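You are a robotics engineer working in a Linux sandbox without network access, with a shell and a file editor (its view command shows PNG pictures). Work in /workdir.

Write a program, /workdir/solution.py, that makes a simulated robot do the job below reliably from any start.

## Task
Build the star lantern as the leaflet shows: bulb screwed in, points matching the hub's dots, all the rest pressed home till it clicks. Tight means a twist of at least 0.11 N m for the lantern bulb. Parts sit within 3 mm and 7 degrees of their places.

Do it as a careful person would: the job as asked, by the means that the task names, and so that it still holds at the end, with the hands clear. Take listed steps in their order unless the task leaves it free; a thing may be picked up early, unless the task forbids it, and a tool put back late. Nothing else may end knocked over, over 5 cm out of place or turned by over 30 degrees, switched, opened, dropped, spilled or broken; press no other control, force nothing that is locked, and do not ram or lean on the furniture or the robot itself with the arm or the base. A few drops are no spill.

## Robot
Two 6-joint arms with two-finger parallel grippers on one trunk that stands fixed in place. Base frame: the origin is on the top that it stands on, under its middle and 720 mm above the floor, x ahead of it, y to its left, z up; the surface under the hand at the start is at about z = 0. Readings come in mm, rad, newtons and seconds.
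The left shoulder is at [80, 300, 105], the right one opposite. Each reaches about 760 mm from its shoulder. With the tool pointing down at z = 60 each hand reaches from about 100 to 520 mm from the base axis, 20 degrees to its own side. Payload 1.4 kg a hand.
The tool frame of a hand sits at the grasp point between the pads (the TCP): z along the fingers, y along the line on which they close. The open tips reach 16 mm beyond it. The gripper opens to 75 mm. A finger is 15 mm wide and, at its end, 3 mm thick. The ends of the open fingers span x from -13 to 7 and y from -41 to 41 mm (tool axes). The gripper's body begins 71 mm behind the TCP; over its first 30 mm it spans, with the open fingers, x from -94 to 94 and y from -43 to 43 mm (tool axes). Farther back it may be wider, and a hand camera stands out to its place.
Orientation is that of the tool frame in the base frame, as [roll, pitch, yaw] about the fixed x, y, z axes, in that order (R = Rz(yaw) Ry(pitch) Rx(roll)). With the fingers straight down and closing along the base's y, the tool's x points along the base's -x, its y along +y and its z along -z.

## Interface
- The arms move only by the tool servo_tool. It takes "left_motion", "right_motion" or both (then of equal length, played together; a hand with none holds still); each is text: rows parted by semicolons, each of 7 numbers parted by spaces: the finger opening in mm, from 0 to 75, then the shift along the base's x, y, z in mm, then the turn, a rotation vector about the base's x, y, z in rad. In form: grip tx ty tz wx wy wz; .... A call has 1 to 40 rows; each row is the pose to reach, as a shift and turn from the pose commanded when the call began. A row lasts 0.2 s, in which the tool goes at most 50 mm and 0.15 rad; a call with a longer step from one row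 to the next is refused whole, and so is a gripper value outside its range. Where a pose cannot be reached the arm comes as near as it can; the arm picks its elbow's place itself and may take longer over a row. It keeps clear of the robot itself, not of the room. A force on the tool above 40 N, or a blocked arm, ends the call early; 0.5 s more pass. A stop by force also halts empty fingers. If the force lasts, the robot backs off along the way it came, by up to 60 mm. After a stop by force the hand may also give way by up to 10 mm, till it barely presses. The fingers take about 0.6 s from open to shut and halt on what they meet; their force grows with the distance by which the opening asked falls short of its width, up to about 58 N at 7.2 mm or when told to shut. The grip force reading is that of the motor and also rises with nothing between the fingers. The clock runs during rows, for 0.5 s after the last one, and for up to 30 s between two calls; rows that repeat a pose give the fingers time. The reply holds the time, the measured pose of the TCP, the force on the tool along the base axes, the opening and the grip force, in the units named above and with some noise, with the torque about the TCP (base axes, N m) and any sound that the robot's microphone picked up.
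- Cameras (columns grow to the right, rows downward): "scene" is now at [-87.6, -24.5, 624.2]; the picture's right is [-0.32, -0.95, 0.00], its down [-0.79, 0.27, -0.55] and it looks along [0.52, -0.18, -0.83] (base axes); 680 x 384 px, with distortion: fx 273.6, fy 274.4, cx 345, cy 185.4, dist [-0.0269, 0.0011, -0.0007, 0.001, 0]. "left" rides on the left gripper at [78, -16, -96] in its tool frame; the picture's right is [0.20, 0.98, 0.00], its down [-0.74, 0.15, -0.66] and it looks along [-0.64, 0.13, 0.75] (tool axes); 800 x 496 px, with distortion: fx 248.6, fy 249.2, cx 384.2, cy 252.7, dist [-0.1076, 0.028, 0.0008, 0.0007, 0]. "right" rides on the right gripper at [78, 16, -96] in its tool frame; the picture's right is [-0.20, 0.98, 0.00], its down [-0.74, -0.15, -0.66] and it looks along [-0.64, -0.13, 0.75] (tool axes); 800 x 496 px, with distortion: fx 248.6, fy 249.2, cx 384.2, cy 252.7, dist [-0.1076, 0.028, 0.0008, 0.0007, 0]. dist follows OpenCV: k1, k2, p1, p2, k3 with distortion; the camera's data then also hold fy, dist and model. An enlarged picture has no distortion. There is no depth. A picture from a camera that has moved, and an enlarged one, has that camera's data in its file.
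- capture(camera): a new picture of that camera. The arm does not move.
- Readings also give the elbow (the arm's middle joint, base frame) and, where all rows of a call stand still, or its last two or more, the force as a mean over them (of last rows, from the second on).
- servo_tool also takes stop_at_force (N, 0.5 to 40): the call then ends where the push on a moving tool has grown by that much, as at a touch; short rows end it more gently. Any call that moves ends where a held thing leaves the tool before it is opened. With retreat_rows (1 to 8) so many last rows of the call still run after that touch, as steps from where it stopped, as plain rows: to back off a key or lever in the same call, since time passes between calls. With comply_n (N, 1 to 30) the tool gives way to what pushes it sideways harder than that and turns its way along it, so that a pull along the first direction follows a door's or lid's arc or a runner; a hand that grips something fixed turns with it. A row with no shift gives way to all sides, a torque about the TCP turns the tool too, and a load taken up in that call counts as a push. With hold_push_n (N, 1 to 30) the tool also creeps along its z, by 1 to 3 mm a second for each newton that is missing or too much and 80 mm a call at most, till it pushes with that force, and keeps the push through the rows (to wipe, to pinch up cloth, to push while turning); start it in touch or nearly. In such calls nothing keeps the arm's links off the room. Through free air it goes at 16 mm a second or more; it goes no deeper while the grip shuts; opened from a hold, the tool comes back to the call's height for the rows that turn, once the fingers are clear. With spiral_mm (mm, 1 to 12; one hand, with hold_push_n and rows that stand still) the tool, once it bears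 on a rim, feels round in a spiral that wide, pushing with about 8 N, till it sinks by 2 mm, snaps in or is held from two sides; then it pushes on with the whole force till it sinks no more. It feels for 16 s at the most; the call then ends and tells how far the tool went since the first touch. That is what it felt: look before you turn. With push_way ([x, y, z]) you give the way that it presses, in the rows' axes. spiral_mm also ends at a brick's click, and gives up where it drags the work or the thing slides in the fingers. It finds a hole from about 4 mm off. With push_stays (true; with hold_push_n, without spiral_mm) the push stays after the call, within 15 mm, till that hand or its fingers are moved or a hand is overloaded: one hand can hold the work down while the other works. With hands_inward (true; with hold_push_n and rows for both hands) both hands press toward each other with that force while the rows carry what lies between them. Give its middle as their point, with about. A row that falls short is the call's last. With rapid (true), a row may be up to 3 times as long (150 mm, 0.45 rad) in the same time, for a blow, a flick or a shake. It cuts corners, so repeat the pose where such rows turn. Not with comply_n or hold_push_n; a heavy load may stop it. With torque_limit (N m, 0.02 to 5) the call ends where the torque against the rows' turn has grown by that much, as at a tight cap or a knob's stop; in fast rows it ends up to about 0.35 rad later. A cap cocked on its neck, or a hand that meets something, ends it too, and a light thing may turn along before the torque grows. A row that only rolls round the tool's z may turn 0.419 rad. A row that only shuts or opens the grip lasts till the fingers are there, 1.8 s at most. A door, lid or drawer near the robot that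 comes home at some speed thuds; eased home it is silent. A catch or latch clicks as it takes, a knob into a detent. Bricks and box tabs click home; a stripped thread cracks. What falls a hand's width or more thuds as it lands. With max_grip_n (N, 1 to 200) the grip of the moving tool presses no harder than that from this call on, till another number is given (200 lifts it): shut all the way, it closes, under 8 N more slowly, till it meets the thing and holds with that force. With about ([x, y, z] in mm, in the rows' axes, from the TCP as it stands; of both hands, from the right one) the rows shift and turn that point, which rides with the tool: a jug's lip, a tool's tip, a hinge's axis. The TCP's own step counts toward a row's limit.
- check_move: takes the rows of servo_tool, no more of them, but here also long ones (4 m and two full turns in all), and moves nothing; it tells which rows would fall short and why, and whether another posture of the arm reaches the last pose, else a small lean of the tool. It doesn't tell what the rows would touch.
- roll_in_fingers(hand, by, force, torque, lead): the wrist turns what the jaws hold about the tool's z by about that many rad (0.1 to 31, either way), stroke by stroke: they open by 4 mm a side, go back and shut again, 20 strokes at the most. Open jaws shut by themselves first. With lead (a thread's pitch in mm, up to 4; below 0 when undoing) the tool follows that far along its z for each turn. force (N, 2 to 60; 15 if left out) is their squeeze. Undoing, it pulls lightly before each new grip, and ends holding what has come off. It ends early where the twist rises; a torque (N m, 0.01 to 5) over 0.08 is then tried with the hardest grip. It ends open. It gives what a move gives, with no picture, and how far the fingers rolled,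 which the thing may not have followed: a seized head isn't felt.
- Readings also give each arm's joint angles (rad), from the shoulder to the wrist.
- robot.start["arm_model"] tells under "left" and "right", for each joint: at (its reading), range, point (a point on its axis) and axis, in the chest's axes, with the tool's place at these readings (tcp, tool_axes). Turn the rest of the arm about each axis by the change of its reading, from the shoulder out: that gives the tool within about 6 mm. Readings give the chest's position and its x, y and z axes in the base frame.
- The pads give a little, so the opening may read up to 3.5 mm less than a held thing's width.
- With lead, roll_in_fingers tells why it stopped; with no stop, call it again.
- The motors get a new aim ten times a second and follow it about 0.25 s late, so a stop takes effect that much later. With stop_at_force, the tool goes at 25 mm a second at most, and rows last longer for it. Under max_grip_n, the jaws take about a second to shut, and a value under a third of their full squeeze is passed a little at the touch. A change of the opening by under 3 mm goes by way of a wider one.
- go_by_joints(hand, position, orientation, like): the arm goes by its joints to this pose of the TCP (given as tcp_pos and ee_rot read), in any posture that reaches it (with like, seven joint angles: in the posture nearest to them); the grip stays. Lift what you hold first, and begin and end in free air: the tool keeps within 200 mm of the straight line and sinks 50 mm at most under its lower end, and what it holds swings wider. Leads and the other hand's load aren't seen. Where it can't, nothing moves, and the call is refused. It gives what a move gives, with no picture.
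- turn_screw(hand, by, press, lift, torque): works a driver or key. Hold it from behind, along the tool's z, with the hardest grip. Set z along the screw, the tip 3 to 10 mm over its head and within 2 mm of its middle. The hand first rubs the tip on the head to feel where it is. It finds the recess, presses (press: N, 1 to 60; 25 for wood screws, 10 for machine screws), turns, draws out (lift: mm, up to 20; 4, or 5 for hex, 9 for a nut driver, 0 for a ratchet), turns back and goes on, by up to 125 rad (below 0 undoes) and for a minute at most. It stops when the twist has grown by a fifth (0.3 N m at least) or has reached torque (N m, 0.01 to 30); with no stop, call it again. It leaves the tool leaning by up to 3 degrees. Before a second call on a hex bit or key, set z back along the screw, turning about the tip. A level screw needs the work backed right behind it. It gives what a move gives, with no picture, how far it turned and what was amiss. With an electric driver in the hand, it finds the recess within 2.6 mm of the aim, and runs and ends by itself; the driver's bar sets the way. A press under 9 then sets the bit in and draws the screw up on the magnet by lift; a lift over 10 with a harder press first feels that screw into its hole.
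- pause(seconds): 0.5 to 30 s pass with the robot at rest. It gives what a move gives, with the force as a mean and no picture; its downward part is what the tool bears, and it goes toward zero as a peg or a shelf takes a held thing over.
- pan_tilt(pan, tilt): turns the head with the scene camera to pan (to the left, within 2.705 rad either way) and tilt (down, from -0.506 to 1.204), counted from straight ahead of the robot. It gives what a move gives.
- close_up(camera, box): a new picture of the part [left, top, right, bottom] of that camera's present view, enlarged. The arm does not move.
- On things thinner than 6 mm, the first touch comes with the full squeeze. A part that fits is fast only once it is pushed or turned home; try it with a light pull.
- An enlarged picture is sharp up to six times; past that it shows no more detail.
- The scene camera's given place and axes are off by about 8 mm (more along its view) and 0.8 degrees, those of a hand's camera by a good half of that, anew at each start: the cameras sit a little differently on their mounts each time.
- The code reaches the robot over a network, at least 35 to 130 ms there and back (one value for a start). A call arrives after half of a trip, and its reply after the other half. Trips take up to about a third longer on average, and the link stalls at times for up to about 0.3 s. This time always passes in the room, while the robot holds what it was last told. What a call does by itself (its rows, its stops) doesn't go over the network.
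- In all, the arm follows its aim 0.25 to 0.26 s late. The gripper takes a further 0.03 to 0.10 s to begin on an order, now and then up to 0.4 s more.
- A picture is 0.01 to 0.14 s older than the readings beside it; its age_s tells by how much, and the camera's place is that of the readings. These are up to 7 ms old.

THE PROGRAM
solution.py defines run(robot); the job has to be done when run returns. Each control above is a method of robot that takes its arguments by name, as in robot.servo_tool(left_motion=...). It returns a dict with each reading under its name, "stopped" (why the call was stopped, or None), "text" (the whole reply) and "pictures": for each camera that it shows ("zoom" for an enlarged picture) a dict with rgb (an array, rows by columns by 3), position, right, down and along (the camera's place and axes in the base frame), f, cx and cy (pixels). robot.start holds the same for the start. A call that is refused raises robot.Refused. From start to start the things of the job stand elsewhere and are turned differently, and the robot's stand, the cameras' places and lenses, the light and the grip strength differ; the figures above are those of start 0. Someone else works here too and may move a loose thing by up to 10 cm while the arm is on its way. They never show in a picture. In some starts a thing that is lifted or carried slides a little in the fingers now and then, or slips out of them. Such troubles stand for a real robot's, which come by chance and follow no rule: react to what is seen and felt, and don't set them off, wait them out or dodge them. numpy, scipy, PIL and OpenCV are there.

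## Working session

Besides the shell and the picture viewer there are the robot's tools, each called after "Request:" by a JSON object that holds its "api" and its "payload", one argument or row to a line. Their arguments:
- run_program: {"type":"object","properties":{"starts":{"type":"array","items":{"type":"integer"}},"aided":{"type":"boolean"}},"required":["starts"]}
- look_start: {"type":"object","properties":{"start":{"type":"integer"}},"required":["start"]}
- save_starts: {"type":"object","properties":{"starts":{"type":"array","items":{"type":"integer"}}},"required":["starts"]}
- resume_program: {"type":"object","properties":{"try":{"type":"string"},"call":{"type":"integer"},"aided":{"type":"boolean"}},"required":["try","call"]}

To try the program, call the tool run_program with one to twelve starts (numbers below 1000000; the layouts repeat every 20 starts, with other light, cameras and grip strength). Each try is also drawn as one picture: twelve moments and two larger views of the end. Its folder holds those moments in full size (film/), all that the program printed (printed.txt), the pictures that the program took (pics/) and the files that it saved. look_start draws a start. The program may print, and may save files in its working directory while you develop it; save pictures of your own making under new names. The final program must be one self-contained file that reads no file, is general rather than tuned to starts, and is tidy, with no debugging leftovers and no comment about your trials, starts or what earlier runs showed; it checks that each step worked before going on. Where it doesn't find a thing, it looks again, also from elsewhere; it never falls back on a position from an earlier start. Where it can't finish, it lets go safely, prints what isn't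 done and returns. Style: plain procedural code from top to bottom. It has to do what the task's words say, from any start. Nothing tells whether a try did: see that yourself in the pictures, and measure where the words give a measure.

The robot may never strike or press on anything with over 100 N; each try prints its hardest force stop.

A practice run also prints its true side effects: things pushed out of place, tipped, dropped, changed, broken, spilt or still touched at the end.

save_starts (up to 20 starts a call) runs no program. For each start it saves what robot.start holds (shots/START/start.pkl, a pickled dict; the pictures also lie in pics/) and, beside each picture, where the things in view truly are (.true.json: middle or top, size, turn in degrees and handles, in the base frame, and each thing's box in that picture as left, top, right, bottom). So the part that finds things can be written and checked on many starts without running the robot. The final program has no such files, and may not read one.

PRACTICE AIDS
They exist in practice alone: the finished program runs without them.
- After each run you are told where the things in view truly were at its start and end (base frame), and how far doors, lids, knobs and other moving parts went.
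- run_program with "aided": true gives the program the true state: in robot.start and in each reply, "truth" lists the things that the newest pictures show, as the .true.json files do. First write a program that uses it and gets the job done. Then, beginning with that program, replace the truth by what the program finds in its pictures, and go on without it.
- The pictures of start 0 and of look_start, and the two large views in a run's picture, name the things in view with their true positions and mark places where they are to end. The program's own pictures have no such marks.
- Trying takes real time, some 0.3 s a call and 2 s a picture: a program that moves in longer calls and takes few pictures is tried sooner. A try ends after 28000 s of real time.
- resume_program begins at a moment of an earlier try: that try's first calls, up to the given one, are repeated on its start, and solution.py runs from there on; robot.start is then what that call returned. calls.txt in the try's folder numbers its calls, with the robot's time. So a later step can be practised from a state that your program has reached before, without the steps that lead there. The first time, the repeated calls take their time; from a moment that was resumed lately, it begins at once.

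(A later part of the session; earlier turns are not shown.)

Request:
{"api": "run_program", "payload": {
  "starts": [400,401,402,403,404,405,406,407,408,409,410,411]
}}

```text
start 400: the program ran to its end; ended at 781 s after 593 calls; force stops 0; side effects: none; picture: runs/039_start400/film.png
truly, at the start (base frame, mm): red star point middle [623.0, 161.0, 13.0], turned -161.0 degrees; yellow star point middle [144.0, 110.0, 13.0], turned 43.0 degrees; yellow star point middle [451.0, 117.0, 22.0], turned 61.0 degrees; green star point middle [371.0, 329.0, 13.0], turned -138.0 degrees; green star point middle [325.0, 197.0, 22.0], turned 50.0 degrees; lantern bulb middle [436.0, -18.0, 26.0], turned 175.0 degrees; short battery middle [448.0, -325.0, 24.0], turned 150.0 degrees; short battery middle [347.0, -466.0, 24.0], turned -100.0 degrees; locking ring middle [347.0, -243.0, 19.0], turned 107.0 degrees; lantern dome middle [157.0, -464.0, 30.0], turned 166.0 degrees; tassel middle [179.0, -253.0, 9.0], turned 22.0 degrees; tassel middle [263.0, -297.0, 18.0], turned 13.0 degrees; hanging loop middle [276.0, -430.0, 30.0], turned -90.0 degrees; lantern hub middle [377.0, -100.0, 19.0], turned -90.0 degrees; black project board middle [385.0, -100.0, 15.0], turned -90.0 degrees; star lantern leaflet middle [653.0, -410.0, 133.0], turned -90.0 degrees
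truly, at the end (base frame, mm): red star point middle [463.0, -101.0, 22.0], turned -89.0 degrees; yellow star point middle [407.0, -26.0, 22.0], turned -18.0 degrees; yellow star point middle [408.0, -176.0, 22.0], turned -162.0 degrees; green star point middle [320.0, -149.0, 22.0], turned 127.0 degrees; green star point middle [318.0, -56.0, 22.0], turned 56.0 degrees; lantern bulb middle [384.0, -101.0, 34.0], turned 33.0 degrees; locking ring middle [384.0, -101.0, 32.0], turned 108.0 degrees; lantern dome middle [384.0, -101.0, 55.0], turned -58.0 degrees; tassel middle [266.0, -19.0, 22.0], turned 54.0 degrees; tassel middle [268.0, -187.0, 22.0], turned 125.0 degrees; hanging loop middle [510.0, -100.0, 30.0], turned -90.0 degrees
The lantern is built.

start 401: the program ran to its end; ended at 880 s after 642 calls; force stops 0; side effects: none; picture: runs/039_start401/film.png
truly, at the start (base frame, mm): red star point middle [177.0, -148.0, 13.0], turned 89.0 degrees; yellow star point middle [481.0, 27.0, 22.0], turned 26.0 degrees; yellow star point middle [322.0, 155.0, 22.0], turned -70.0 degrees; green star point middle [521.0, 226.0, 13.0], turned -170.0 degrees; green star point middle [346.0, -55.0, 22.0], turned 111.0 degrees; lantern bulb middle [174.0, -371.0, 17.0], turned 81.0 degrees; short battery middle [534.0, -451.0, 24.0], turned 40.0 degrees; short battery middle [510.0, -484.0, 24.0], turned -13.0 degrees; locking ring middle [438.0, -350.0, 19.0], turned -49.0 degrees; lantern dome middle [452.0, -595.0, 37.0], turned -121.0 degrees; tassel middle [197.0, -233.0, 9.0], turned -148.0 degrees; tassel middle [265.0, -234.0, 18.0], turned -15.0 degrees; hanging loop middle [276.0, -530.0, 30.0], turned -90.0 degrees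; lantern hub middle [377.0, -200.0, 19.0], turned -90.0 degrees; black project board middle [385.0, -200.0, 15.0], turned -90.0 degrees
truly, at the end (base frame, mm): red star point middle [463.0, -201.0, 22.0], turned -91.0 degrees; yellow star point middle [408.0, -275.0, 22.0], turned -162.0 degrees; yellow star point middle [408.0, -125.0, 22.0], turned -18.0 degrees; green star point middle [320.0, -247.0, 22.0], turned 127.0 degrees; green star point middle [319.0, -154.0, 22.0], turned 55.0 degrees; locking ring middle [384.0, -200.0, 32.0], turned -5.0 degrees; lantern dome middle [384.0, -200.0, 55.0], turned -83.0 degrees; tassel middle [268.0, -285.0, 22.0], turned 125.0 degrees; tassel middle [267.0, -117.0, 22.0], turned 53.0 degrees; hanging loop middle [510.0, -203.0, 30.0], turned -92.0 degrees
The lantern is built.

start 402: the program ran to its end; ended at 977 s after 674 calls; force stops 0; side effects: none; picture: runs/039_start402/film.png
truly, at the start (base frame, mm): red star point middle [300.0, 347.0, 22.0], turned 154.0 degrees; yellow star point middle [282.0, 523.0, 22.0], turned 103.0 degrees; yellow star point middle [205.0, 252.0, 22.0], turned -92.0 degrees; green star point middle [404.0, 552.0, 17.0], turned -76.0 degrees; green star point middle [124.0, 140.0, 13.0], turned -35.0 degrees; lantern bulb middle [451.0, 224.0, 26.0], turned 91.0 degrees; short battery middle [390.0, -13.0, 24.0], turned -36.0 degrees; short battery middle [451.0, 112.0, 24.0], turned -131.0 degrees; locking ring middle [364.0, -118.0, 19.0], turned 92.0 degrees; lantern dome middle [415.0, -252.0, 36.0], turned 156.0 degrees; tassel middle [310.0, -43.0, 18.0], turned 90.0 degrees; tassel middle [136.0, -218.0, 9.0], turned -62.0 degrees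; hanging loop middle [226.0, -180.0, 30.0], turned -90.0 degrees; lantern hub middle [327.0, 150.0, 19.0], turned -90.0 degrees; black project board middle [335.0, 150.0, 15.0], turned -90.0 degrees; small yellow t-shirt middle [606.0, 229.0, 32.0], its own corners (two of the hem, then the upper outer ends) [[527.0, 225.0, 1.0], [599.0, 233.0, 1.0], [655.0, 131.0, 1.0], [551.0, 306.0, 1.0]], the middle of its top edge [690.0, 206.0, 5.0], 21% lying open
truly, at the end (base frame, mm): red star point middle [412.0, 150.0, 22.0], turned -89.0 degrees; yellow star point middle [358.0, 74.0, 22.0], turned -162.0 degrees; yellow star point middle [357.0, 225.0, 22.0], turned -18.0 degrees; green star point middle [270.0, 102.0, 22.0], turned 127.0 degrees; green star point middle [269.0, 195.0, 22.0], turned 55.0 degrees; lantern bulb middle [334.0, 149.0, 34.0], turned 18.0 degrees; short battery middle [334.0, 168.0, 30.0], turned -12.0 degrees; short battery middle [333.0, 131.0, 30.0], turned -95.0 degrees; locking ring middle [334.0, 149.0, 32.0], turned 76.0 degrees; lantern dome middle [334.0, 149.0, 55.0], turned -54.0 degrees; tassel middle [217.0, 233.0, 22.0], turned 54.0 degrees; tassel middle [219.0, 63.0, 22.0], turned 127.0 degrees; hanging loop middle [459.0, 151.0, 30.0], turned -89.0 degrees; star lantern leaflet middle [609.0, -164.0, 133.0], turned -90.0 degrees; lantern hub middle [328.0, 149.0, 19.0], turned -90.0 degrees; black project board middle [335.0, 150.0, 15.0], turned -90.0 degrees
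Not done: one of the parts has not clicked home

start 403: the program ran to its end; ended at 714 s after 537 calls; force stops 0; side effects: none; picture: runs/039_start403/film.png
truly, at the start (base frame, mm): red star point middle [477.0, 24.0, 22.0], turned -78.0 degrees; yellow star point middle [503.0, -298.0, 22.0], turned 175.0 degrees; yellow star point middle [266.0, 144.0, 22.0], turned 77.0 degrees; green star point middle [448.0, 236.0, 13.0], turned -16.0 degrees; green star point middle [282.0, -64.0, 22.0], turned 113.0 degrees; lantern bulb middle [194.0, -306.0, 17.0], turned 11.0 degrees; short battery middle [329.0, -541.0, 24.0], turned -18.0 degrees; short battery middle [217.0, -473.0, 15.0], turned -98.0 degrees; locking ring middle [222.0, -203.0, 19.0], turned -94.0 degrees; lantern dome middle [404.0, -411.0, 39.0], turned 84.0 degrees; tassel middle [359.0, -335.0, 18.0], turned 80.0 degrees; tassel middle [190.0, -537.0, 9.0], turned -127.0 degrees; hanging loop middle [276.0, -530.0, 30.0], turned -90.0 degrees; lantern hub middle [377.0, -200.0, 19.0], turned -90.0 degrees; black project board middle [385.0, -200.0, 15.0], turned -90.0 degrees; small yellow t-shirt middle [656.0, -121.0, 32.0], its own corners (two of the hem, then the upper outer ends) [[577.0, -125.0, 1.0], [649.0, -117.0, 1.0], [705.0, -219.0, 1.0], [601.0, -44.0, 1.0]], the middle of its top edge [740.0, -144.0, 5.0], 21% lying open
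truly, at the end (base frame, mm): red star point middle [464.0, -197.0, 22.0], turned -88.0 degrees; yellow star point middle [409.0, -123.0, 22.0], turned -18.0 degrees; yellow star point middle [408.0, -274.0, 22.0], turned -162.0 degrees; green star point middle [321.0, -246.0, 22.0], turned 127.0 degrees; green star point middle [320.0, -153.0, 22.0], turned 55.0 degrees; locking ring middle [385.0, -199.0, 32.0], turned -96.0 degrees; lantern dome middle [385.0, -199.0, 55.0], turned 113.0 degrees; tassel middle [267.0, -116.0, 22.0], turned 55.0 degrees; tassel middle [269.0, -283.0, 22.0], turned 125.0 degrees; hanging loop middle [511.0, -196.0, 30.0], turned -88.0 degrees; lantern hub middle [379.0, -199.0, 19.0], turned -90.0 degrees; black project board middle [386.0, -198.0, 15.0], turned -90.0 degrees
The lantern is built.

start 404: the program ran to its end; ended at 796 s after 572 calls; force stops 0; side effects: none; picture: runs/039_start404/film.png
truly, at the start (base frame, mm): red star point middle [398.0, 180.0, 22.0], turned 9.0 degrees; yellow star point middle [170.0, -21.0, 21.0], turned -83.0 degrees; yellow star point middle [288.0, 167.0, 22.0], turned -115.0 degrees; green star point middle [484.0, 326.0, 22.0], turned 163.0 degrees; green star point middle [130.0, 181.0, 14.0], turned 65.0 degrees; lantern bulb middle [180.0, -111.0, 26.0], turned -115.0 degrees; short battery middle [256.0, -290.0, 24.0], turned -150.0 degrees; short battery middle [454.0, -218.0, 24.0], turned 175.0 degrees; locking ring middle [359.0, -191.0, 19.0], turned 23.0 degrees; lantern dome middle [389.0, -332.0, 39.0], turned -28.0 degrees; tassel middle [327.0, -492.0, 9.0], turned -14.0 degrees; tassel middle [145.0, -279.0, 9.0], turned 175.0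 degrees; hanging loop middle [226.0, -380.0, 30.0], turned -90.0 degrees; star lantern leaflet middle [603.0, -360.0, 133.0], turned -90.0 degrees; lantern hub middle [327.0, -50.0, 19.0], turned -90.0 degrees; black project board middle [335.0, -50.0, 15.0], turned -90.0 degrees
truly, at the end (base frame, mm): red star point middle [412.0, -49.0, 22.0], turned -89.0 degrees; yellow star point middle [357.0, 26.0, 22.0], turned -18.0 degrees; yellow star point middle [358.0, -125.0, 22.0], turned -162.0 degrees; green star point middle [269.0, -96.0, 22.0], turned 126.0 degrees; green star point middle [269.0, -4.0, 22.0], turned 55.0 degrees; locking ring middle [333.0, -49.0, 32.0], turned 23.0 degrees; lantern dome middle [333.0, -49.0, 55.0], turned 77.0 degrees; tassel middle [216.0, 33.0, 22.0], turned 54.0 degrees; tassel middle [217.0, -133.0, 22.0], turned 125.0 degrees; hanging loop middle [459.0, -48.0, 30.0], turned -89.0 degrees
The lantern is built.

start 405: the program ran to its end; ended at 904 s after 691 calls; force stops 0; side effects: none; picture: runs/039_start405/film.png
truly, at the start (base frame, mm): red star point middle [556.0, 67.0, 20.0], turned -69.0 degrees; yellow star point middle [245.0, -43.0, 22.0], turned 152.0 degrees; yellow star point middle [162.0, 116.0, 13.0], turned -64.0 degrees; green star point middle [432.0, 138.0, 22.0], turned -149.0 degrees; green star point middle [141.0, -176.0, 13.0], turned -119.0 degrees; lantern bulb middle [423.0, -64.0, 26.0], turned 18.0 degrees; short battery middle [155.0, -469.0, 15.0], turned 166.0 degrees; short battery middle [253.0, -416.0, 24.0], turned -29.0 degrees; locking ring middle [387.0, -443.0, 19.0], turned -10.0 degrees; lantern dome middle [383.0, -594.0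, 37.0], turned -39.0 degrees; tassel middle [278.0, -163.0, 18.0], turned -11.0 degrees; tassel middle [170.0, -389.0, 9.0], turned -116.0 degrees; hanging loop middle [276.0, -530.0, 30.0], turned -90.0 degrees
truly, at the end (base frame, mm): red star point middle [461.0, -200.0, 22.0], turned -89.0 degrees; yellow star point middle [408.0, -275.0, 22.0], turned -162.0 degrees; yellow star point middle [407.0, -125.0, 22.0], turned -18.0 degrees; green star point middle [319.0, -153.0, 22.0], turned 53.0 degrees; green star point middle [320.0, -247.0, 22.0], turned 127.0 degrees; locking ring middle [383.0, -200.0, 32.0], turned -9.0 degrees; lantern dome middle [383.0, -200.0, 55.0], turned 32.0 degrees; tassel middle [268.0, -285.0, 22.0], turned 125.0 degrees; tassel middle [268.0, -115.0, 22.0], turned 54.0 degrees; hanging loop middle [508.0, -199.0, 30.0], turned -90.0 degrees; lantern hub middle [377.0, -200.0, 19.0], turned -90.0 degrees; black project board middle [385.0, -200.0, 15.0], turned -90.0 degrees
The lantern is built.

start 406: the program ran to its end; ended at 812 s after 619 calls; force stops 0; side effects: none; picture: runs/039_start406/film.png
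truly, at the start (base frame, mm): red star point middle [498.0, 20.0, 22.0], turned 150.0 degrees; yellow star point middle [234.0, -89.0, 22.0], turned -132.0 degrees; yellow star point middle [639.0, 120.0, 13.0], turned 61.0 degrees; green star point middle [424.0, 206.0, 18.0], turned 153.0 degrees; green star point middle [382.0, -69.0, 22.0], turned 130.0 degrees; lantern bulb middle [520.0, -61.0, 26.0], turned -4.0 degrees; short battery middle [288.0, -272.0, 24.0], turned -161.0 degrees; short battery middle [318.0, -517.0, 24.0], turned 31.0 degrees; locking ring middle [435.0, -497.0, 19.0], turned 21.0 degrees; lantern dome middle [205.0, -376.0, 36.0], turned 33.0 degrees; tassel middle [500.0, -211.0, 18.0], turned 21.0 degrees; tassel middle [207.0, -283.0, 10.0], turned 105.0 degrees; hanging loop middle [276.0, -530.0, 30.0], turned -90.0 degrees; lantern hub middle [377.0, -200.0, 19.0], turned -90.0 degrees; black project board middle [385.0, -200.0, 15.0], turned -90.0 degrees; small yellow t-shirt middle [656.0, -121.0, 32.0], its own corners (two of the hem, then the upper outer ends) [[577.0, -125.0, 1.0], [649.0, -117.0, 1.0], [705.0, -219.0, 1.0], [601.0, -44.0, 1.0]], the middle of its top edge [740.0, -144.0, 5.0], 21% lying open
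truly, at the end (base frame, mm): red star point middle [462.0, -198.0, 22.0], turned -88.0 degrees; yellow star point middle [407.0, -125.0, 22.0], turned -18.0 degrees; yellow star point middle [407.0, -275.0, 22.0], turned -162.0 degrees; green star point middle [320.0, -247.0, 22.0], turned 127.0 degrees; green star point middle [319.0, -155.0, 22.0], turned 55.0 degrees; lantern bulb middle [383.0, -200.0, 34.0], turned 123.0 degrees; locking ring middle [383.0, -200.0, 32.0], turned -54.0 degrees; lantern dome middle [383.0, -200.0, 55.0], turned -89.0 degrees; tassel middle [268.0, -286.0, 22.0], turned 126.0 degrees; tassel middle [267.0, -117.0, 22.0], turned 52.0 degrees; hanging loop middle [509.0, -196.0, 30.0], turned -89.0 degrees; lantern hub middle [377.0, -200.0, 19.0], turned -89.0 degrees; black project board middle [385.0, -200.0, 15.0], turned -90.0 degrees
The lantern is built.

start 407: the program ran to its end; ended at 813 s after 597 calls; force stops 0; side effects: none; picture: runs/039_start407/film.png
truly, at the start (base frame, mm): red star point middle [348.0, 250.0, 22.0], turned -66.0 degrees; yellow star point middle [496.0, 165.0, 22.0], turned -157.0 degrees; yellow star point middle [216.0, 266.0, 20.0], turned -91.0 degrees; green star point middle [199.0, 12.0, 16.0], turned 174.0 degrees; green star point middle [151.0, -200.0, 13.0], turned -159.0 degrees; lantern bulb middle [501.0, -400.0, 26.0], turned 118.0 degrees; short battery middle [376.0, -514.0, 15.0], turned -156.0 degrees; short battery middle [394.0, -217.0, 24.0], turned -7.0 degrees; locking ring middle [268.0, -516.0, 15.0], turned 169.0 degrees; lantern dome middle [405.0, -430.0, 39.0], turned -90.0 degrees; tassel middle [192.0, -205.0, 9.0],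 turned 157.0 degrees; tassel middle [387.0, -334.0, 18.0], turned 137.0 degrees; hanging loop middle [276.0, -430.0, 30.0], turned -90.0 degrees; lantern hub middle [377.0, -100.0, 19.0], turned -90.0 degrees; black project board middle [385.0, -100.0, 15.0], turned -90.0 degrees; small yellow t-shirt middle [656.0, -21.0, 32.0], its own corners (two of the hem, then the upper outer ends) [[577.0, -25.0, 1.0], [649.0, -17.0, 1.0], [705.0, -119.0, 1.0], [601.0, 56.0, 1.0]], the middle of its top edge [740.0, -44.0, 5.0], 21% lying open
truly, at the end (base frame, mm): red star point middle [462.0, -100.0, 22.0], turned -90.0 degrees; yellow star point middle [407.0, -175.0, 22.0], turned -162.0 degrees; yellow star point middle [407.0, -25.0, 22.0], turned -18.0 degrees; green star point middle [318.0, -55.0, 22.0], turned 56.0 degrees; green star point middle [319.0, -147.0, 22.0], turned 126.0 degrees; locking ring middle [383.0, -100.0, 32.0], turned -102.0 degrees; lantern dome middle [383.0, -100.0, 55.0], turned -45.0 degrees; tassel middle [267.0, -185.0, 22.0], turned 126.0 degrees; tassel middle [266.0, -18.0, 22.0], turned 53.0 degrees; hanging loop middle [509.0, -99.0, 30.0], turned -88.0 degrees
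The lantern is built.

start 408: the program ran to its end; ended at 1115 s after 657 calls; force stops 0; side effects: none; picture: runs/039_start408/film.png
truly, at the start (base frame, mm): red star point middle [415.0, -77.0, 22.0], turned 9.0 degrees; yellow star point middle [422.0, 161.0, 22.0], turned 26.0 degrees; yellow star point middle [131.0, -107.0, 22.0], turned -135.0 degrees; green star point middle [225.0, 172.0, 22.0], turned 169.0 degrees; green star point middle [114.0, 27.0, 20.0], turned -119.0 degrees; lantern bulb middle [295.0, -623.0, 17.0], turned -131.0 degrees; short battery middle [266.0, -343.0, 24.0], turned 159.0 degrees; locking ring middle [321.0, -445.0, 19.0], turned 81.0 degrees; lantern dome middle [179.0, -600.0, 36.0], turned 88.0 degrees; tassel middle [123.0, -447.0, 18.0], turned -27.0 degrees; tassel middle [177.0, -344.0, 18.0], turned 130.0 degrees; hanging loop middle [176.0, -530.0, 30.0], turned -90.0 degrees; lantern hub middle [277.0, -200.0, 19.0], turned -90.0 degrees; black project board middle [285.0, -200.0, 15.0], turned -90.0 degrees; small yellow t-shirt middle [556.0, -121.0, 32.0], its own corners (two of the hem, then the upper outer ends) [[477.0, -125.0, 1.0], [549.0, -117.0, 1.0], [605.0, -219.0, 1.0], [501.0, -44.0, 1.0]], the middle of its top edge [640.0, -144.0, 5.0], 21% lying open; star lantern leaflet middle [553.0, -510.0, 133.0], turned -90.0 degrees
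truly, at the end (base frame, mm): red star point middle [362.0, -200.0, 22.0], turned -90.0 degrees; yellow star point middle [308.0, -275.0, 22.0], turned -162.0 degrees; yellow star point middle [308.0, -125.0, 22.0], turned -18.0 degrees; green star point middle [220.0, -248.0, 22.0], turned 127.0 degrees; green star point middle [219.0, -154.0, 22.0], turned 55.0 degrees; locking ring middle [283.0, -201.0, 32.0], turned 80.0 degrees; lantern dome middle [283.0, -201.0, 55.0], turned -145.0 degrees; tassel middle [166.0, -118.0, 22.0], turned 56.0 degrees; tassel middle [168.0, -286.0, 22.0], turned 124.0 degrees; hanging loop middle [177.0, -530.0, 30.0], turned -90.0 degrees; lantern hub middle [277.0, -201.0, 19.0], turned -90.0 degrees; black project board middle [285.0, -200.0, 15.0], turned -90.0 degrees; star lantern leaflet middle [553.0, -510.0, 133.0], turned -90.0 degrees
Not done: still to be fitted: tassel, loop

start 409: the program ran to its end; ended at 780 s after 615 calls; force stops 0; side effects: none; picture: runs/039_start409/film.png
truly, at the start (base frame, mm): red star point middle [456.0, 237.0, 13.0], turned 18.0 degrees; yellow star point middle [484.0, -69.0, 22.0], turned -114.0 degrees; yellow star point middle [249.0, -228.0, 22.0], turned 154.0 degrees; green star point middle [326.0, 158.0, 22.0], turned -4.0 degrees; green star point middle [240.0, -1.0, 22.0], turned 15.0 degrees; lantern bulb middle [496.0, -145.0, 26.0], turned 36.0 degrees; short battery middle [366.0, -603.0, 15.0], turned -131.0 degrees; short battery middle [309.0, -329.0, 24.0], turned -162.0 degrees; locking ring middle [419.0, -349.0, 19.0], turned -160.0 degrees; lantern dome middle [405.0, -530.0, 39.0], turned -90.0 degrees; tassel middle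 [427.0, -619.0, 9.0], turned -48.0 degrees; hanging loop middle [276.0, -530.0, 30.0], turned -90.0 degrees; lantern hub middle [377.0, -200.0, 19.0], turned -90.0 degrees; black project board middle [385.0, -200.0, 15.0], turned -90.0 degrees; small yellow t-shirt middle [656.0, -121.0, 32.0], its own corners (two of the hem, then the upper outer ends) [[577.0, -125.0, 1.0], [649.0, -117.0, 1.0], [705.0, -219.0, 1.0], [601.0, -44.0, 1.0]], the middle of its top edge [740.0, -144.0, 5.0], 21% lying open; star lantern leaflet middle [653.0, -510.0, 133.0], turned -90.0 degrees
truly, at the end (base frame, mm): red star point middle [462.0, -200.0, 22.0], turned -89.0 degrees; yellow star point middle [407.0, -125.0, 22.0], turned -17.0 degrees; yellow star point middle [407.0, -275.0, 22.0], turned -162.0 degrees; green star point middle [320.0, -248.0, 22.0], turned 127.0 degrees; green star point middle [318.0, -155.0, 22.0], turned 56.0 degrees; locking ring middle [383.0, -201.0, 32.0], turned -161.0 degrees; lantern dome middle [383.0, -201.0, 55.0], turned -46.0 degrees; tassel middle [265.0, -119.0, 22.0], turned 55.0 degrees; tassel middle [268.0, -287.0, 22.0], turned 126.0 degrees; hanging loop middle [509.0, -200.0, 30.0], turned -89.0 degrees; lantern hub middle [377.0, -201.0, 19.0], turned -90.0 degrees; black project board middle [385.0, -200.0, 15.0], turned -90.0 degrees
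The lantern is built.

start 410: the program ran to its end; ended at 832 s after 617 calls; force stops 0; side effects: none; picture: runs/039_start410/film.png
truly, at the start (base frame, mm): red star point middle [363.0, 155.0, 22.0], turned -90.0 degrees; yellow star point middle [505.0, 170.0, 13.0], turned -15.0 degrees; yellow star point middle [334.0, 324.0, 13.0], turned 76.0 degrees; green star point middle [176.0, 242.0, 22.0], turned 66.0 degrees; green star point middle [146.0, 20.0, 22.0], turned 63.0 degrees; lantern bulb middle [278.0, -491.0, 17.0], turned 130.0 degrees; short battery middle [386.0, -220.0, 24.0], turned 135.0 degrees; short battery middle [332.0, -515.0, 15.0], turned 135.0 degrees; locking ring middle [136.0, -162.0, 19.0], turned 120.0 degrees; lantern dome middle [311.0, -222.0, 39.0], turned 73.0 degrees; tassel middle [93.0, -472.0, 12.0], turned -60.0 degrees; tassel middle [160.0, -316.0, 18.0], turned 85.0 degrees; hanging loop middle [176.0, -430.0, 30.0], turned -90.0 degrees; star lantern leaflet middle [553.0, -410.0, 133.0], turned -90.0 degrees; small yellow t-shirt middle [556.0, -21.0, 32.0], its own corners (two of the hem, then the upper outer ends) [[477.0, -25.0, 1.0], [549.0, -17.0, 1.0], [605.0, -119.0, 1.0], [501.0, 56.0, 1.0]], the middle of its top edge [640.0, -44.0, 5.0], 21% lying open; lantern hub middle [277.0, -100.0, 19.0], turned -90.0 degrees
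truly, at the end (base frame, mm): red star point middle [363.0, -100.0, 22.0], turned -90.0 degrees; yellow star point middle [308.0, -25.0, 22.0], turned -18.0 degrees; yellow star point middle [308.0, -175.0, 22.0], turned -162.0 degrees; green star point middle [220.0, -147.0, 22.0], turned 127.0 degrees; green star point middle [219.0, -55.0, 22.0], turned 55.0 degrees; locking ring middle [284.0, -100.0, 32.0], turned 120.0 degrees; lantern dome middle [284.0, -100.0, 55.0], turned 179.0 degrees; tassel middle [167.0, -18.0, 22.0], turned 53.0 degrees; tassel middle [168.0, -186.0, 22.0], turned 126.0 degrees; hanging loop middle [410.0, -100.0, 30.0], turned -90.0 degrees; star lantern leaflet middle [553.0, -410.0, 133.0], turned -90.0 degrees
The lantern is built.

start 411: the program ran to its end; ended at 1019 s after 738 calls; force stops 0; side effects: none; picture: runs/039_start411/film.png
truly, at the start (base frame, mm): red star point middle [450.0, 236.0, 22.0], turned 121.0 degrees; yellow star point middle [459.0, 59.0, 22.0], turned 5.0 degrees; yellow star point middle [320.0, 297.0, 18.0], turned 80.0 degrees; green star point middle [137.0, 154.0, 13.0], turned -10.0 degrees; green star point middle [94.0, -112.0, 13.0], turned -161.0 degrees; lantern bulb middle [247.0, -506.0, 17.0], turned 4.0 degrees; short battery middle [497.0, -181.0, 24.0], turned 39.0 degrees; short battery middle [480.0, -209.0, 24.0], turned -94.0 degrees; locking ring middle [405.0, -315.0, 19.0], turned -90.0 degrees; lantern dome middle [201.0, -343.0, 36.0], turned -149.0 degrees; tassel middle [195.0, -236.0, 12.0], turned -155.0 degrees; tassel middle [262.0, -57.0, 18.0], turned 32.0 degrees; hanging loop middle [276.0, -430.0, 30.0], turned -90.0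 degrees; lantern hub middle [377.0, -100.0, 19.0], turned -90.0 degrees; black project board middle [385.0, -100.0, 15.0], turned -90.0 degrees; star lantern leaflet middle [653.0, -410.0, 133.0], turned -90.0 degrees
truly, at the end (base frame, mm): red star point middle [463.0, -99.0, 22.0], turned -89.0 degrees; yellow star point middle [408.0, -24.0, 22.0], turned -18.0 degrees; yellow star point middle [408.0, -175.0, 22.0], turned -162.0 degrees; green star point middle [319.0, -54.0, 22.0], turned 55.0 degrees; green star point middle [320.0, -146.0, 22.0], turned 126.0 degrees; locking ring middle [384.0, -100.0, 32.0], turned -90.0 degrees; lantern dome middle [384.0, -100.0, 55.0], turned 104.0 degrees; tassel middle [268.0, -184.0, 22.0], turned 128.0 degrees; tassel middle [267.0, -17.0, 22.0], turned 54.0 degrees; hanging loop middle [510.0, -98.0, 30.0], turned -89.0 degrees
The lantern is built.
```

```bash
cd /workdir/runs; ls 039_start402 | head; head -c 1200 039_start402/calls.txt; echo; grep -n -i "click\|pop\|thud\|crack\|sound" 039_start402/calls.txt | cut -c1-260 | head -40; echo; grep -n -i "click\|pop\|thud\|crack\|sound" 039_start408/calls.txt | cut -c1-260 | head -40
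```

```text
calls.txt
film
film.png
pics
printed.txt
solution.py
1 1.3 s pan_tilt
2 1.4 s close_up
3 2.8 s pan_tilt
4 2.9 s close_up
5 3.5 s close_up
6 3.9 s close_up
7 4.3 s close_up
8 5.6 s pan_tilt
9 5.7 s close_up
10 5.9 s close_up
11 6.1 s close_up
12 6.5 s close_up
13 6.9 s close_up
14 7.3 s close_up
15 7.6 s close_up
16 7.8 s close_up
17 8.2 s close_up
18 10.1 s pan_tilt
19 10.2 s close_up
20 10.5 s close_up
21 10.8 s close_up
22 11.0 s close_up
23 13.4 s pan_tilt
24 13.4 s close_up
25 13.6 s close_up
26 16.6 s servo_tool
27 18.4 s servo_tool
28 22.1 s servo_tool
29 22.3 s close_up
30 22.5 s close_up
31 22.8 s close_up
32 25.5 s servo_tool
33 25.6 s close_up
34 25.9 s close_up
35 30.3 s servo_tool
36 30.4 s close_up
37 33.1 s servo_tool
38 33.2 s close_up
39 37.0 s servo_tool
40 40.5 s servo_tool
41 40.6 s close_up
42 40.8 s close_up
43 41.0 s close_up
44 43.8 s servo_tool
45 43.9 s close_up
46 44.2 s close_up
47 48.6 s servo_tool
48 48.7 s close_up
49 51.5 s servo_tool
50 51.6 s close_up
51 54.5 s servo_tool
52 56.2 s pan_tilt
53 56.2 s close_up
54 57.8 s pan_tilt
55 58.0 s close_up
56 58.2 s close_up
57 61.4 s servo_tool
58 61.5 s close_up
59 63.0 s servo_tool
60 63.8 s servo_tool
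61 63.9 s close_up
62 65.8 s servo_tool
63 66.6 s servo_
```

```bash
cd /workdir/dev; cat g2_mount.py
```

```text
from g_skills import *
# ---------------------------------------------------------------- mounting a part
# While a hand works at the star, job["star"] is the star's pose as that hand's camera last saw it.

# For each kind: how far above its seat it first meets the star, the radius of its joint (below 0 where the part has the
# hole), the tilt with which it is felt in, and the bearings along which it may slide.
ANY_WAY = (0, 135, 270, 45, 180, 315, 90, 225)
JOINT = {"bulb": (7.8, 5, 10, ANY_WAY), "battery": (9.7, 6, 12, ANY_WAY), "ring": (7.3, -32, 4, ANY_WAY),
         "dome": (17, -36, 4, ANY_WAY), "tassel": (5.5, -3.6, 12, (45, -45)), "loop": (5.5, -3.6, 12, (45, -135, -45, 135)),
         **{kind: (7.5, -3, 11, (0,)) for kind in ("red point", "yellow point", "green point")}}
CHARMS = ("tassel", "loop")
CLICKING = ("battery", "ring", "dome", *CHARMS)


def joint_of(kind):
    """The point of a part that has to meet its seat."""
    return np.array([-9.4, 0, 5.3] if "point" in kind else [0, 0, 0], float)


def carrier(job, seat):
    """The point on whose tip a seat lies."""
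    return min((part for part in job["parts"] if part["state"] == "mounted" and "point" in part["kind"]),
               key=lambda part: norm(apply(part["seat"], [64, 0, 16]) - seat[:3, 3]))


def true_seat(job, part):
    """The part's seat in the base frame. Those on the points' tips move with the points' play."""
    star = shift(*part["felt"]) @ job["star"]
    if part["kind"] in CHARMS:
        point = carrier(job, part["seat"])
        return star @ point["pose"] @ inv(point["seat"]) @ part["seat"]
    return star @ part["seat"]


def off_seat(job, part):
    """How far a part is from its seat: the shift of its joint, and the turn in degrees."""
    kind, pose, base = part["kind"], pose_of(job, part), true_seat(job, part)
    turn = turn_between(base[:3, 2], pose[:3, 2]) if kind in ROUND else turn_of(pose @ inv(base))
    return apply(pose, joint_of(kind)) - apply(base, joint_of(kind)), np.degrees(turn)


def sight_star(job, view, about, covers):
    """Finds the star near where it was seen before, and tells whether it did."""
    mesh, star = star_mesh(job), job["star"]
    pose, quality, _ = refit(view, mesh, star, (3, 3, 2), 0.6, covers, (24, 12, 6, 4), about=about, prior=job["anchor"])
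    for a in np.arange(6) * math.pi / 3 if quality < 0.4 else ():
        guess = shift(7 * math.cos(a), 7 * math.sin(a)) @ star
        other, better, _ = refit(view, mesh, guess, (4, 4, 2), (0.6, 0.6, 2), covers, (24, 12, 6, 4), about=about, prior=job["anchor"])
        pose, quality = (other, better) if better > quality + 0.05 else (pose, quality)
    dbg_note("star", "%.2f" % quality, (apply(pose, about) - apply(job["anchor"], about)).round(1), np.degrees(turn_of(pose @ inv(job["anchor"]))).round(1))
    job["star"] = pose if quality > 0.25 else star
    return quality > 0.25


def sight_seat(job, part, span=28):
    """Sees the held part and the star in one picture, and tells whether both are there."""
    if not still_held(job, part):
        return False
    kind, hand = part["kind"], part["hand"]
    about = apply(part["seat"], joint_of(kind))
    shown = [apply(pose_of(job, part), MESH[kind]["points"]), apply(job["star"], about) + level(oblong(-span, span, span), 0)]
    if kind in CHARMS:
        point = carrier(job, part["seat"])
        shown.append(apply(job["star"] @ point["pose"], MESH[point["kind"]]["points"]))
    view = look(job, hand, np.vstack(shown), 5)
    sight_held(job, view, part, [(star_mesh(job), job["star"])])
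    covers = robot_cover(job, view) + [(MESH[kind], pose_of(job, part))]
    if not sight_star(job, view, about, covers):
        return False
    if kind in CHARMS:
        pose, quality, _ = refit(view, MESH[point["kind"]], job["star"] @ point["pose"], (0.4, 0.4, 0.2), (0.2, 0.2, 2), covers,
                                 (24, 12, 6, 4), about=joint_of(point["kind"]), prior=job["star"] @ point["seat"])
        dbg_note("carrier", "%.2f" % quality, np.degrees(turn_of(inv(point["seat"]) @ inv(job["star"]) @ pose)).round(1))
        point["pose"] = inv(job["star"]) @ pose if quality > 0.3 else point["pose"]
    return True


def tilted(part, base, way, along, height, tilt):
    """The part's pose over its entry, shifted along a way and tilted about the edge that is to catch."""
    entry, radius = JOINT[part["kind"]][:2]
    pivot = apply(base, joint_of(part["kind"])) + radius * way
    turn = np.cross(UP, way) * math.radians(tilt) * np.sign(radius)
    return shift(*(way * along + UP * (entry + height))) @ turned(base, turn, pivot)


def ways_in(job, part, planned):
    """The ways along which the part can be felt in, each with its tilt; the best first. Where it has swung in the
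    fingers, so that the tool is turned from its planned pose, only the full tilt will do."""
    hand, kind, base = part["hand"], part["kind"], true_seat(job, part)
    _, radius, full, bearings = JOINT[kind]
    home = base @ inv(part["pose"])
    if joint_room(true_joints(hand, home, job["cal"])) < 0.012:
        return []
    heights = height_map(job, hand)
    points = gripper_points(hand, round(part["width"]), round(part["width"]), 1)
    if radius > 0:
        points = np.vstack([points, apply(part["pose"], MESH[kind]["points"][MESH[kind]["points"][:, 2] > 15] * [1.3, 1.3, 1])])
    for share in (1,) if "point" in kind and norm(turn_of(home @ inv(planned))) > 0.2 else (1, 0.6, 0.3, 0):
        ways = []
        for bearing in bearings:
            way = (base @ spin("z", bearing))[:3, 0]
            poses = [tilted(part, base, way, 0, height, share * full) @ inv(part["pose"]) for height in (-2, 9)]
            room = min(joint_room(true_joints(hand, T, job["cal"])) for T in poses)
            if room > 0.03 and (share == 0 or clearance(heights, apply(hub_pose(job["cal"]) @ inv(job["star"]) @ poses[0], points)) > 0):
                ways.append((room < 0.15, way, share * full))
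        if ways:
            return [(way, tilt) for _, way, tilt in sorted(ways, key=lambda way: way[0])]
    return []


def work_at(job, part, steps):
    """Takes the held part through steps of its own pose, the force on its joint and the rows for it. Then looks."""
    bear_on(job, part["hand"], [(pose @ inv(part["pose"]), force, rows) for pose, force, rows in steps],
            apply(part["pose"], joint_of(part["kind"])))
    return sight_seat(job, part)


def is_clear(job, part):
    """Whether the held part is plainly above or beside its seat."""
    off, _ = off_seat(job, part)
    return off[2] > JOINT[part["kind"]][0] + 10 or norm(off[:2]) > 12


def feel_in(job, part, way, tilt, aside):
    """Lowers the tilted part beside its entry, slides it along till the edges meet, rights it and lets it sink. A point
    slides up to the hub's wall and is swept along it. aside shifts all this across the way."""
    kind, hand = part["kind"], part["hand"]
    radius = JOINT[kind][1]
    dip = abs(radius) * math.sin(math.radians(tilt))
    start = 3.0 if "point" in kind else -1.8 if abs(radius) < 5 else -2.5
    across = np.cross(UP, way)

    def pose(along, height, share=1.0, side=0.0):
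        return shift(*across * (aside + side)) @ tilted(part, true_seat(job, part), way, along, height, share * tilt)

    if not move_to(job, hand, pose(start, 9) @ inv(part["pose"]), tries=0) or not sight_seat(job, part):
        return False
    move_to(job, hand, pose(start, 3) @ inv(part["pose"]), tolerance=1.0, mm=5.0)
    if not work_at(job, part, [(pose(start, -dip - 1), -0.5 * UP, 3), (pose(start, -dip - 1.5), -UP, 2)]):
        return False
    dbg_state_of(job, part, "touch", way, tilt)
    if is_clear(job, part):
        return False
    if "point" in kind:
        steps = [(pose(-2, -1), -1.5 * way - 0.5 * UP, 6)]
        steps += [(pose(-1, -2.5, 1, 2 * s), s * across - 0.6 * way - 1.2 * UP, 4) for s in (0.7, -0.9, 1.2, -1.0, 0.3)]
        return work_at(job, part, steps + [(pose(0, -3, 0.5), -1.5 * UP, 3), (pose(0, -4, 0), -2 * UP, 3), (pose(0, -5, 0), -2 * UP, 2)])
    return work_at(job, part, [(pose(0, -2 * dip - 0.5), 1.5 * way - UP, 6), (pose(0, -2 * dip - 0.5, 0.5), 1.5 * way - UP, 4),
                               (pose(0, -3, 0), way - UP, 4), (pose(0, -4, 0), -2 * UP, 4)])


def wiggle(job, part):
    """Rubs the part round and round on its entry, so that one that has only just caught goes in."""
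    base = true_seat(job, part)
    sides = [np.array([math.cos(a), math.sin(a), 0]) * min(1.0, 0.5 + a / 12) for a in np.arange(16) * math.pi / 4]
    low = JOINT[part["kind"]][0] - 4
    return work_at(job, part, [(shift(*side + low * UP) @ base, 1.4 * side - 2 * UP, 1) for side in sides] +
                   [(shift(z=low) @ base, -2.5 * UP, 3)])


def learn_depth(job, part):
    """Corrects the seat along the line of sight, where the camera is least sure, by the height at which the part rests
    on its entry."""
    off, _ = off_seat(job, part)
    height = off[2] - JOINT[part["kind"]][0]
    ray = unit(apply(pose_of(job, part), joint_of(part["kind"])) - camera_now(job, part["hand"])["pose"][:3, 3])
    if norm(off[:2]) < 4.5 and 1.5 < height < 5 and ray[2] < -0.4:
        part["felt"] = np.clip(part["felt"] + ray * height / ray[2], -5, 5)
        dbg_note("FELT", part["felt"].round(1))


def has_sunk(job, part):
    off, _ = off_seat(job, part)
    return off[2] < JOINT[part["kind"]][0] - 2.5 and norm(off[:2]) < 3.5


def stays_put(job, part):
    """Whether the part is over its seat and stays there when it is pushed to either side."""
    pose, places = pose_of(job, part), []
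    if norm(off_seat(job, part)[0][:2]) > 4.5:
        return False
    for side in (1, -1):
        way = side * unit(tool(job, part["hand"])[:3, 1] * [1, 1, 0])
        if not work_at(job, part, [(shift(*3 * way) @ pose, 1.5 * way - 0.8 * UP, 4)]):
            return False
        places.append(off_seat(job, part)[0][:2])
    dbg_note("socket", places[0].round(1), places[1].round(1))
    return norm(places[0] - places[1]) < 2 and norm(places[0] + places[1]) < 9 and work_at(job, part, [(pose, -UP, 3)])


def press(job, part, forces):
    """Presses the part down, harder and harder, till it clicks."""
    T, point = true_seat(job, part) @ inv(part["pose"]), apply(part["pose"], joint_of(part["kind"]))
    for force in forces:
        if not job["fast"] and norm(off_seat(job, part)[0][:2]) < 4.5:
            bear_on(job, part["hand"], [(T, -force * UP, 3), (T, -force * UP, 1)], point)
            dbg_state_of(job, part, "press %d clicks %d" % (force, job["fast"]))
    if job["fast"]:
        bear_on(job, part["hand"], [(T, -5 * UP, 3)], point)
    return job["fast"]


def fingertips(part):
    """How high on a held part the fingers end."""
    return apply(inv(part["pose"]), [[-5, 0, 16], [7, 0, 16]])[:, 2].min()


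def grip_higher(job, part, squeeze=SQUEEZE):
    """Shifts the fingers up on a part that stands on its seat, so that their tips don't bear on what is under it."""
    hand = part["hand"]
    relax(job, hand)
    pose = pose_of(job, part)
    height = np.clip(5.5 - fingertips(part), 1.5, 4) if part["kind"] in CHARMS else 2.5
    set_grip(job, hand, part["width"] + 5)
    move_to(job, hand, shift(z=height) @ tool(job, hand), tolerance=1.0, mm=5.0)
    set_grip(job, hand, 0, max_grip_n=squeeze)
    part["pose"] = inv(tool(job, hand)) @ pose
    dbg_note("higher", round(height, 1), gap(job, hand))
    return still_held(job, part)


def press_home(job, part):
    if "point" in part["kind"]:
        press(job, part, (4,))
        return True
    if part["kind"] in CHARMS:
        return press(job, part, (3, 8)) or (grip_higher(job, part) and press(job, part, (4, 9, 15)))
    return press(job, part, (3, 7, 12, 17))


def press_on_top(job, part):
    """Presses with shut fingers on a part that has been let go on its seat, and tells whether it clicked."""
    hand, kind, attitude = part["hand"], part["kind"], part["attitude"]
    tip = np.array([0.4 + np.clip(-15 * attitude[2, 0], -3, 3), 0, 16])

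    def pose(height):
        top = apply(true_seat(job, part), [0, 0, MESH[kind]["points"][:, 2].max() + height])
        return shift(*top - apply(attitude, tip + [34 * (kind == "ring"), 0, 0])) @ attitude

    def sees_seat(span):
        view = look(job, hand, true_seat(job, part)[:3, 3], span)
        return view and sight_star(job, view, part["seat"][:3, 3], robot_cover(job, view) + [(MESH[kind], true_seat(job, part))])

    job["star"] = job["anchor"] = hub_pose(job["cal"])
    job["fast"] = False
    if not (call_on(job, hand) and travel(job, hand, true_joints(hand, raised(job, hand, pose(0), 40), job["cal"])) and sees_seat(80)):
        return False
    job["anchor"] = job["star"]
    set_grip(job, hand, 0, max_grip_n=SQUEEZE)
    if move_to(job, hand, pose(JOINT[kind][0] + 5)) and sees_seat(55) and move_to(job, hand, pose(JOINT[kind][0]), tolerance=1.0, mm=5.0):
        for force in (3, 7, 12, 17):
            if not job["fast"]:
                bear_on(job, hand, [(pose(0), -force * UP, 4), (pose(0), -force * UP, 1)], tip)
                dbg_note("ON TOP", kind, force, job["fast"], (apply(tool(job, hand), tip) - apply(pose(0), tip)).round(1))
        relax(job, hand)
    rise(job, hand, 45)
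    set_grip(job, hand, 40)
    return job["fast"]


def comes_off(job, part):
    """Lifts the held part bit by bit, and tells whether the star stays behind. If it doesn't, it is put down again."""
    hand, star = part["hand"], job["star"]
    about = apply(part["seat"], joint_of(part["kind"]))
    relax(job, hand)
    before = pose_of(job, part)
    for _ in range(5):
        rise(job, hand, 6)
        lift = (pose_of(job, part) - before)[:3, 3]
        view = look(job, hand, apply(star, about), 55)
        covers = robot_cover(job, view) + [(MESH[part["kind"]], pose_of(job, part))]
        fits = [refit(view, star_mesh(job), shift(*lift * share) @ star, 3, (tilt, tilt, 1), covers, (24, 12, 6, 4), about=about)
                for share, tilt in ((0, 0.6), (0.5, 4), (1, 4))]
        pose, quality, _ = max(fits, key=lambda fit: fit[1] + 0.03 * (fit is fits[0]))
        follows = (apply(pose, about) - apply(star, about))[2]
        dbg_note("LIFT", lift.round(1), [round(fit[1], 2) for fit in fits], (apply(pose, about) - apply(star, about)).round(1))
        if quality < 0.22 or follows > 3.5:
            bear_on(job, hand, [(before @ inv(part["pose"]), -UP, 6)], UP)
            wiggle(job, part)
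            return False
        if lift[2] - max(0.0, follows) > 4:
            break
    return True


def sticks(job, part, earlier):
    """Whether the held part would take the star along. That is tried even where it seems to have swung clear of its seat."""
    if not is_clear(job, part):
        return not comes_off(job, part)
    if is_clear(job, earlier) or comes_off(job, earlier):
        return False
    part["pose"] = earlier["pose"]
    return True


def press_jammed(job, part):
    """Presses home a part that sticks in its seat, with a new and harder grip."""
    if part["kind"] not in CLICKING:
        return True
    return any(grip_higher(job, part, 50) and check_hold(job, part, first=True) and sight_seat(job, part) and
               press(job, part, (5, 10, 17, 26)) for _ in range(2) if held_part(job, part["hand"]))


def sits_right(job, hand, part):
    """Looks at a part that has been let go on its seat."""
    kind, base = part["kind"], true_seat(job, part)
    view = look(job, hand, apply(base, MIDDLE[kind]), RADIUS[kind] + 35)
    covers = robot_cover(job, view) if view else []
    if not view or not sight_star(job, view, apply(part["seat"], joint_of(kind)), covers + [(MESH[kind], base)]):
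        return False
    base = true_seat(job, part)
    fits = [refit(view, EDGES[kind], guess, (1.5, 1.5, 1.5), 3, covers + [(star_mesh(job), job["star"])], (20, 10, 5), about=joint_of(kind))
            for guess in (base, shift(z=JOINT[kind][0]) @ base)]
    part["pose"], quality, _ = max(fits, key=lambda fit: fit[1])
    off, turn = off_seat(job, part)
    dbg_note("RESULT", kind, "%.2f %.2f" % (fits[0][1], fits[1][1]), off.round(1), turn.round(1))
    return quality > 0.25 and norm(off) < 4 and norm(turn) < 5


def bulb_grip(job, yaw, height=41.0):
    return job["star"] @ shift(z=height) @ spin("z", yaw) @ DOWN @ shift(-1)


def bulb_yaws(job, hand):
    """The yaws at which a hand can grip the bulb in its socket."""
    x, y, _ = job["star"][:3, 3] - shoulder(hand)
    yaws = math.degrees(math.atan2(y, x)) - yaw_of(job["star"]) + np.arange(-95, 96, 5)
    return [yaw for yaw in yaws if joint_room(true_joints(hand, bulb_grip(job, yaw), job["cal"])) > 0.08]


def screw_in(job):
    """Turns the bulb, which stands in its socket, clockwise stroke by stroke, bearing down so that the hub stays between
    its pins. The strokes' grip is so light that it slips once the bulb is home; then a firm grip tightens it till the
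    twist is 0.3 N m above that of a free stroke."""
    def yaw_now():
        return np.mean(yaws) + wrap(yaw_of(inv(job["star"]) @ tool(job, hand) @ inv(DOWN)) - np.mean(yaws))

    def twist():
        return job["reading"][hand + "_moment"][2]

    job["star"] = job["anchor"] = hub_pose(job["cal"])
    hand = max(HANDS, key=lambda arm: len(bulb_yaws(job, arm)) - norm(job["star"][:3, 3] - shoulder(arm)) / 100)
    yaws = bulb_yaws(job, hand)
    if len(yaws) < 8 or not call_on(job, hand):
        return False
    if not travel(job, hand, true_joints(hand, raised(job, hand, bulb_grip(job, yaws[-1]), 40), job["cal"]), 34):
        return False
    view = look(job, hand, job["star"][:3, 3], 70)
    sight_star(job, view, np.zeros(3), robot_cover(job, view))
    turned_by, twists, tight = 0.0, [0.13], False
    while turned_by < 1900 and move_to(job, hand, bulb_grip(job, yaws[-1])):
        low = (inv(job["star"]) @ tool(job, hand))[2, 3] - 5.5
        if turned_by > 1050 or twists[-1] > min(twists) + 0.08:
            set_grip(job, hand, 0, max_grip_n=200)
            for k, yaw in enumerate(yaw_now() - 2.5 * np.arange(1, 19)):
                bear_on(job, hand, [(bulb_grip(job, yaw, low), -0.5 * UP, 2), (bulb_grip(job, yaw, low), -0.5 * UP, 1)], UP)
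                tight = twist() > min(twists) + 0.3
                dbg_note("twist", tight, round(yaws[-1] - yaw_now(), 1), job["reading"][hand + "_moment"], tbulb())
                if tight or k > 5 and twist() < min(twists) + 0.06:
                    break
            relax(job, hand)
            if tight:
                break
            set_grip(job, hand, 26)
        set_grip(job, hand, 0, max_grip_n=12)
        if abs(gap(job, hand) - 17.5) > 2.5:
            break
        first = yaw_now()
        stroke = np.linspace(first, yaws[0], 1 + math.ceil((first - yaws[0]) / 6.2))[1:]
        bear_on(job, hand, [(bulb_grip(job, yaw, low), -0.5 * UP, 1) for yaw in stroke], UP)
        turned_by += max(30.0, first - yaw_now())
        twists.append(float(np.clip(twist(), 0.05, 0.3)))
        dbg_note("turned", round(turned_by), gap(job, hand), job["reading"][hand + "_moment"], tbulb())
        relax(job, hand)
        set_grip(job, hand, 34)
        glide(job, hand, [true_joints(hand, bulb_grip(job, yaw), job["cal"]) for yaw in yaws if yaw > yaw_now()] or [joints(job, hand)])
    set_grip(job, hand, 34)
    rise(job, hand, 45)
    return tight


def seems_astray(job):
    """Whether the star was seen farther from its place than the arms' errors explain."""
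    off = inv(hub_pose(job["cal"])) @ job["star"]
    turn = np.degrees(turn_of(off))
    return norm(off[:2, 3]) > 7 or off[2, 3] > 3.5 or abs(turn[2]) > 1.8 or norm(turn[:2]) > 2


def sight_pins(job, hand):
    """Finds the star, even well off its place, and the pins. Gives its pose between them; None if either isn't seen."""
    H, mesh = hub_pose(job["cal"]), star_mesh(job)
    view = look(job, hand, H[:3, 3], 85)
    covers = robot_cover(job, view)
    guesses = [job["star"], H] + [H @ shift(r * math.cos(a), r * math.sin(a)) for r in (10, 22) for a in np.arange(6) * math.pi / 3]
    star, quality, _ = max((refit(view, mesh, guess, (10, 10, 3), (2, 2, 8), covers, (24, 12, 6, 4)) for guess in guesses),
                           key=lambda fit: fit[1])
    pins, sure, _ = refit(view, PINS, H, (4, 4, 2), (0.5, 0.5, 1), covers + [(mesh, star)], (20, 10, 5, 4))
    dbg_note("PINS %.2f %.2f" % (quality, sure), (inv(pins) @ star)[:3, 3].round(1), np.degrees(turn_of(inv(pins) @ star)).round(1))
    if quality < 0.35 or sure < 0.5:
        return None
    job["star"] = star
    return pins @ shift(z=1)


def reseat_hub(job):
    """Looks whether the hub rides on its pins. If so, takes it by the bulb or its socket and rubs it in between them."""
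    kinds = [part["kind"] for part in job["parts"] if part["state"] == "mounted"]
    height = 41.0 if "bulb" in kinds else 27.0
    job["star"] = hub_pose(job["cal"])
    ways = [(abs(wrap(yaw - 90, 180)) + norm(job["star"][:3, 3] - shoulder(arm)) / 20, arm, yaw)
            for arm in HANDS for yaw in bulb_yaws(job, arm)[2:-2]]
    if "dome" in kinds or not ways:
        return
    _, hand, yaw = min(ways)
    for attempt in range(5):
        above = true_joints(hand, raised(job, hand, bulb_grip(job, yaw), 40), job["cal"])
        home = sight_pins(job, hand) if call_on(job, hand) and travel(job, hand, above, 34) else None
        if home is None or norm((job["star"] - home)[:3, 3]) < 2 or not move_to(job, hand, bulb_grip(job, yaw, height)):
            break
        set_grip(job, hand, 0, max_grip_n=40)
        hold = inv(job["star"]) @ tool(job, hand)
        for _ in range(2):
            move_to(job, hand, shift(z=4.5) @ home @ hold, tolerance=0.8, mm=6.0)
            seen = sight_pins(job, hand)
            home, hold = (home, hold) if seen is None else (seen, inv(job["star"]) @ tool(job, hand))
        sides = [np.array([math.cos(a), math.sin(a), 0]) * (1 - a / 24) for a in np.arange(24) * math.pi / 4]
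        steps = [(shift(*(1 + attempt / 2) * side) @ home @ spin("z", math.sin(k)) @ hold, 1.5 * side - 3 * UP, 1)
                 for k, side in enumerate(sides)]
        bear_on(job, hand, [(home @ hold, -2 * UP, 4), *steps, (home @ hold, -4 * UP, 3)], inv(hold)[:3, 3])
        relax(job, hand)
        set_grip(job, hand, 34)
        rise(job, hand, 40)


def mount(job, part, put, seat):
    """Brings the held part to its seat and makes it fast there. If that fails it may still be in the hand."""
    hand, kind = part["hand"], part["kind"]
    part.update(seat=seat, felt=np.zeros(3))
    job["fast"] = False
    job["star"] = job["anchor"] = hub_pose(job["cal"])
    ready = carry(job, part, job["star"] @ seat @ inv(part["pose"]), JOINT[kind][0] + 30) and sight_seat(job, part, 60)
    if ready and kind not in CHARMS and seems_astray(job) and not part.get("waited"):
        ready, part["waited"] = False, True
    job["anchor"] = job["star"]
    dbg_checkpoint(job, "hover " + kind)
    lowest = fingertips(part) - 3.5
    for attempt in range(7 if ready else 0):
        ways = ways_in(job, part, put["goal"])
        if not ways:
            break
        (way, tilt), earlier = ways[attempt % len(ways)], dict(part)
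        seen = feel_in(job, part, way, tilt, ((0, 0, 1.5, -1.5, 0, 3, -3) if len(ways) < 3 else (0, 0, 0, 0, 2, -2, 0))[attempt])
        dbg_state_of(job, part, "felt in")
        if seen and not job["fast"] and not has_sunk(job, part) and norm(off_seat(job, part)[0][:2]) < 4:
            seen = wiggle(job, part)
            dbg_state_of(job, part, "wiggled")
        if seen and not job["fast"]:
            learn_depth(job, part)
        if kind == "bulb":
            done = seen and stays_put(job, part)
        else:
            done = (job["fast"] or seen and (has_sunk(job, part) or stays_put(job, part))) and press_home(job, part)
        stuck = held_part(job, hand) and not done and sticks(job, part, earlier)
        done = done or stuck and press_jammed(job, part)
        if not held_part(job, hand):
            break
        if done or stuck:
            part["attitude"] = frame(turn=turn_of(tool(job, hand)))
            let_go(job, part, put["opening"])
            seated = sits_right(job, hand, part) or done and kind == "bulb"
            if kind in CLICKING:
                seated = job["fast"] or press_on_top(job, part) or seated
            part["state"] = "jammed" if stuck and not seated and "point" not in kind else "loose"
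            return seated
        rise(job, hand, 3 + 30 * (attempt % 2))
        if not seen or fingertips(part) < lowest or attempt % 2 and not check_hold(job, part, first=True):
            break
    job["failures"].append((hand, put["goal"]))
    rise(job, hand, 30)
    return False
```

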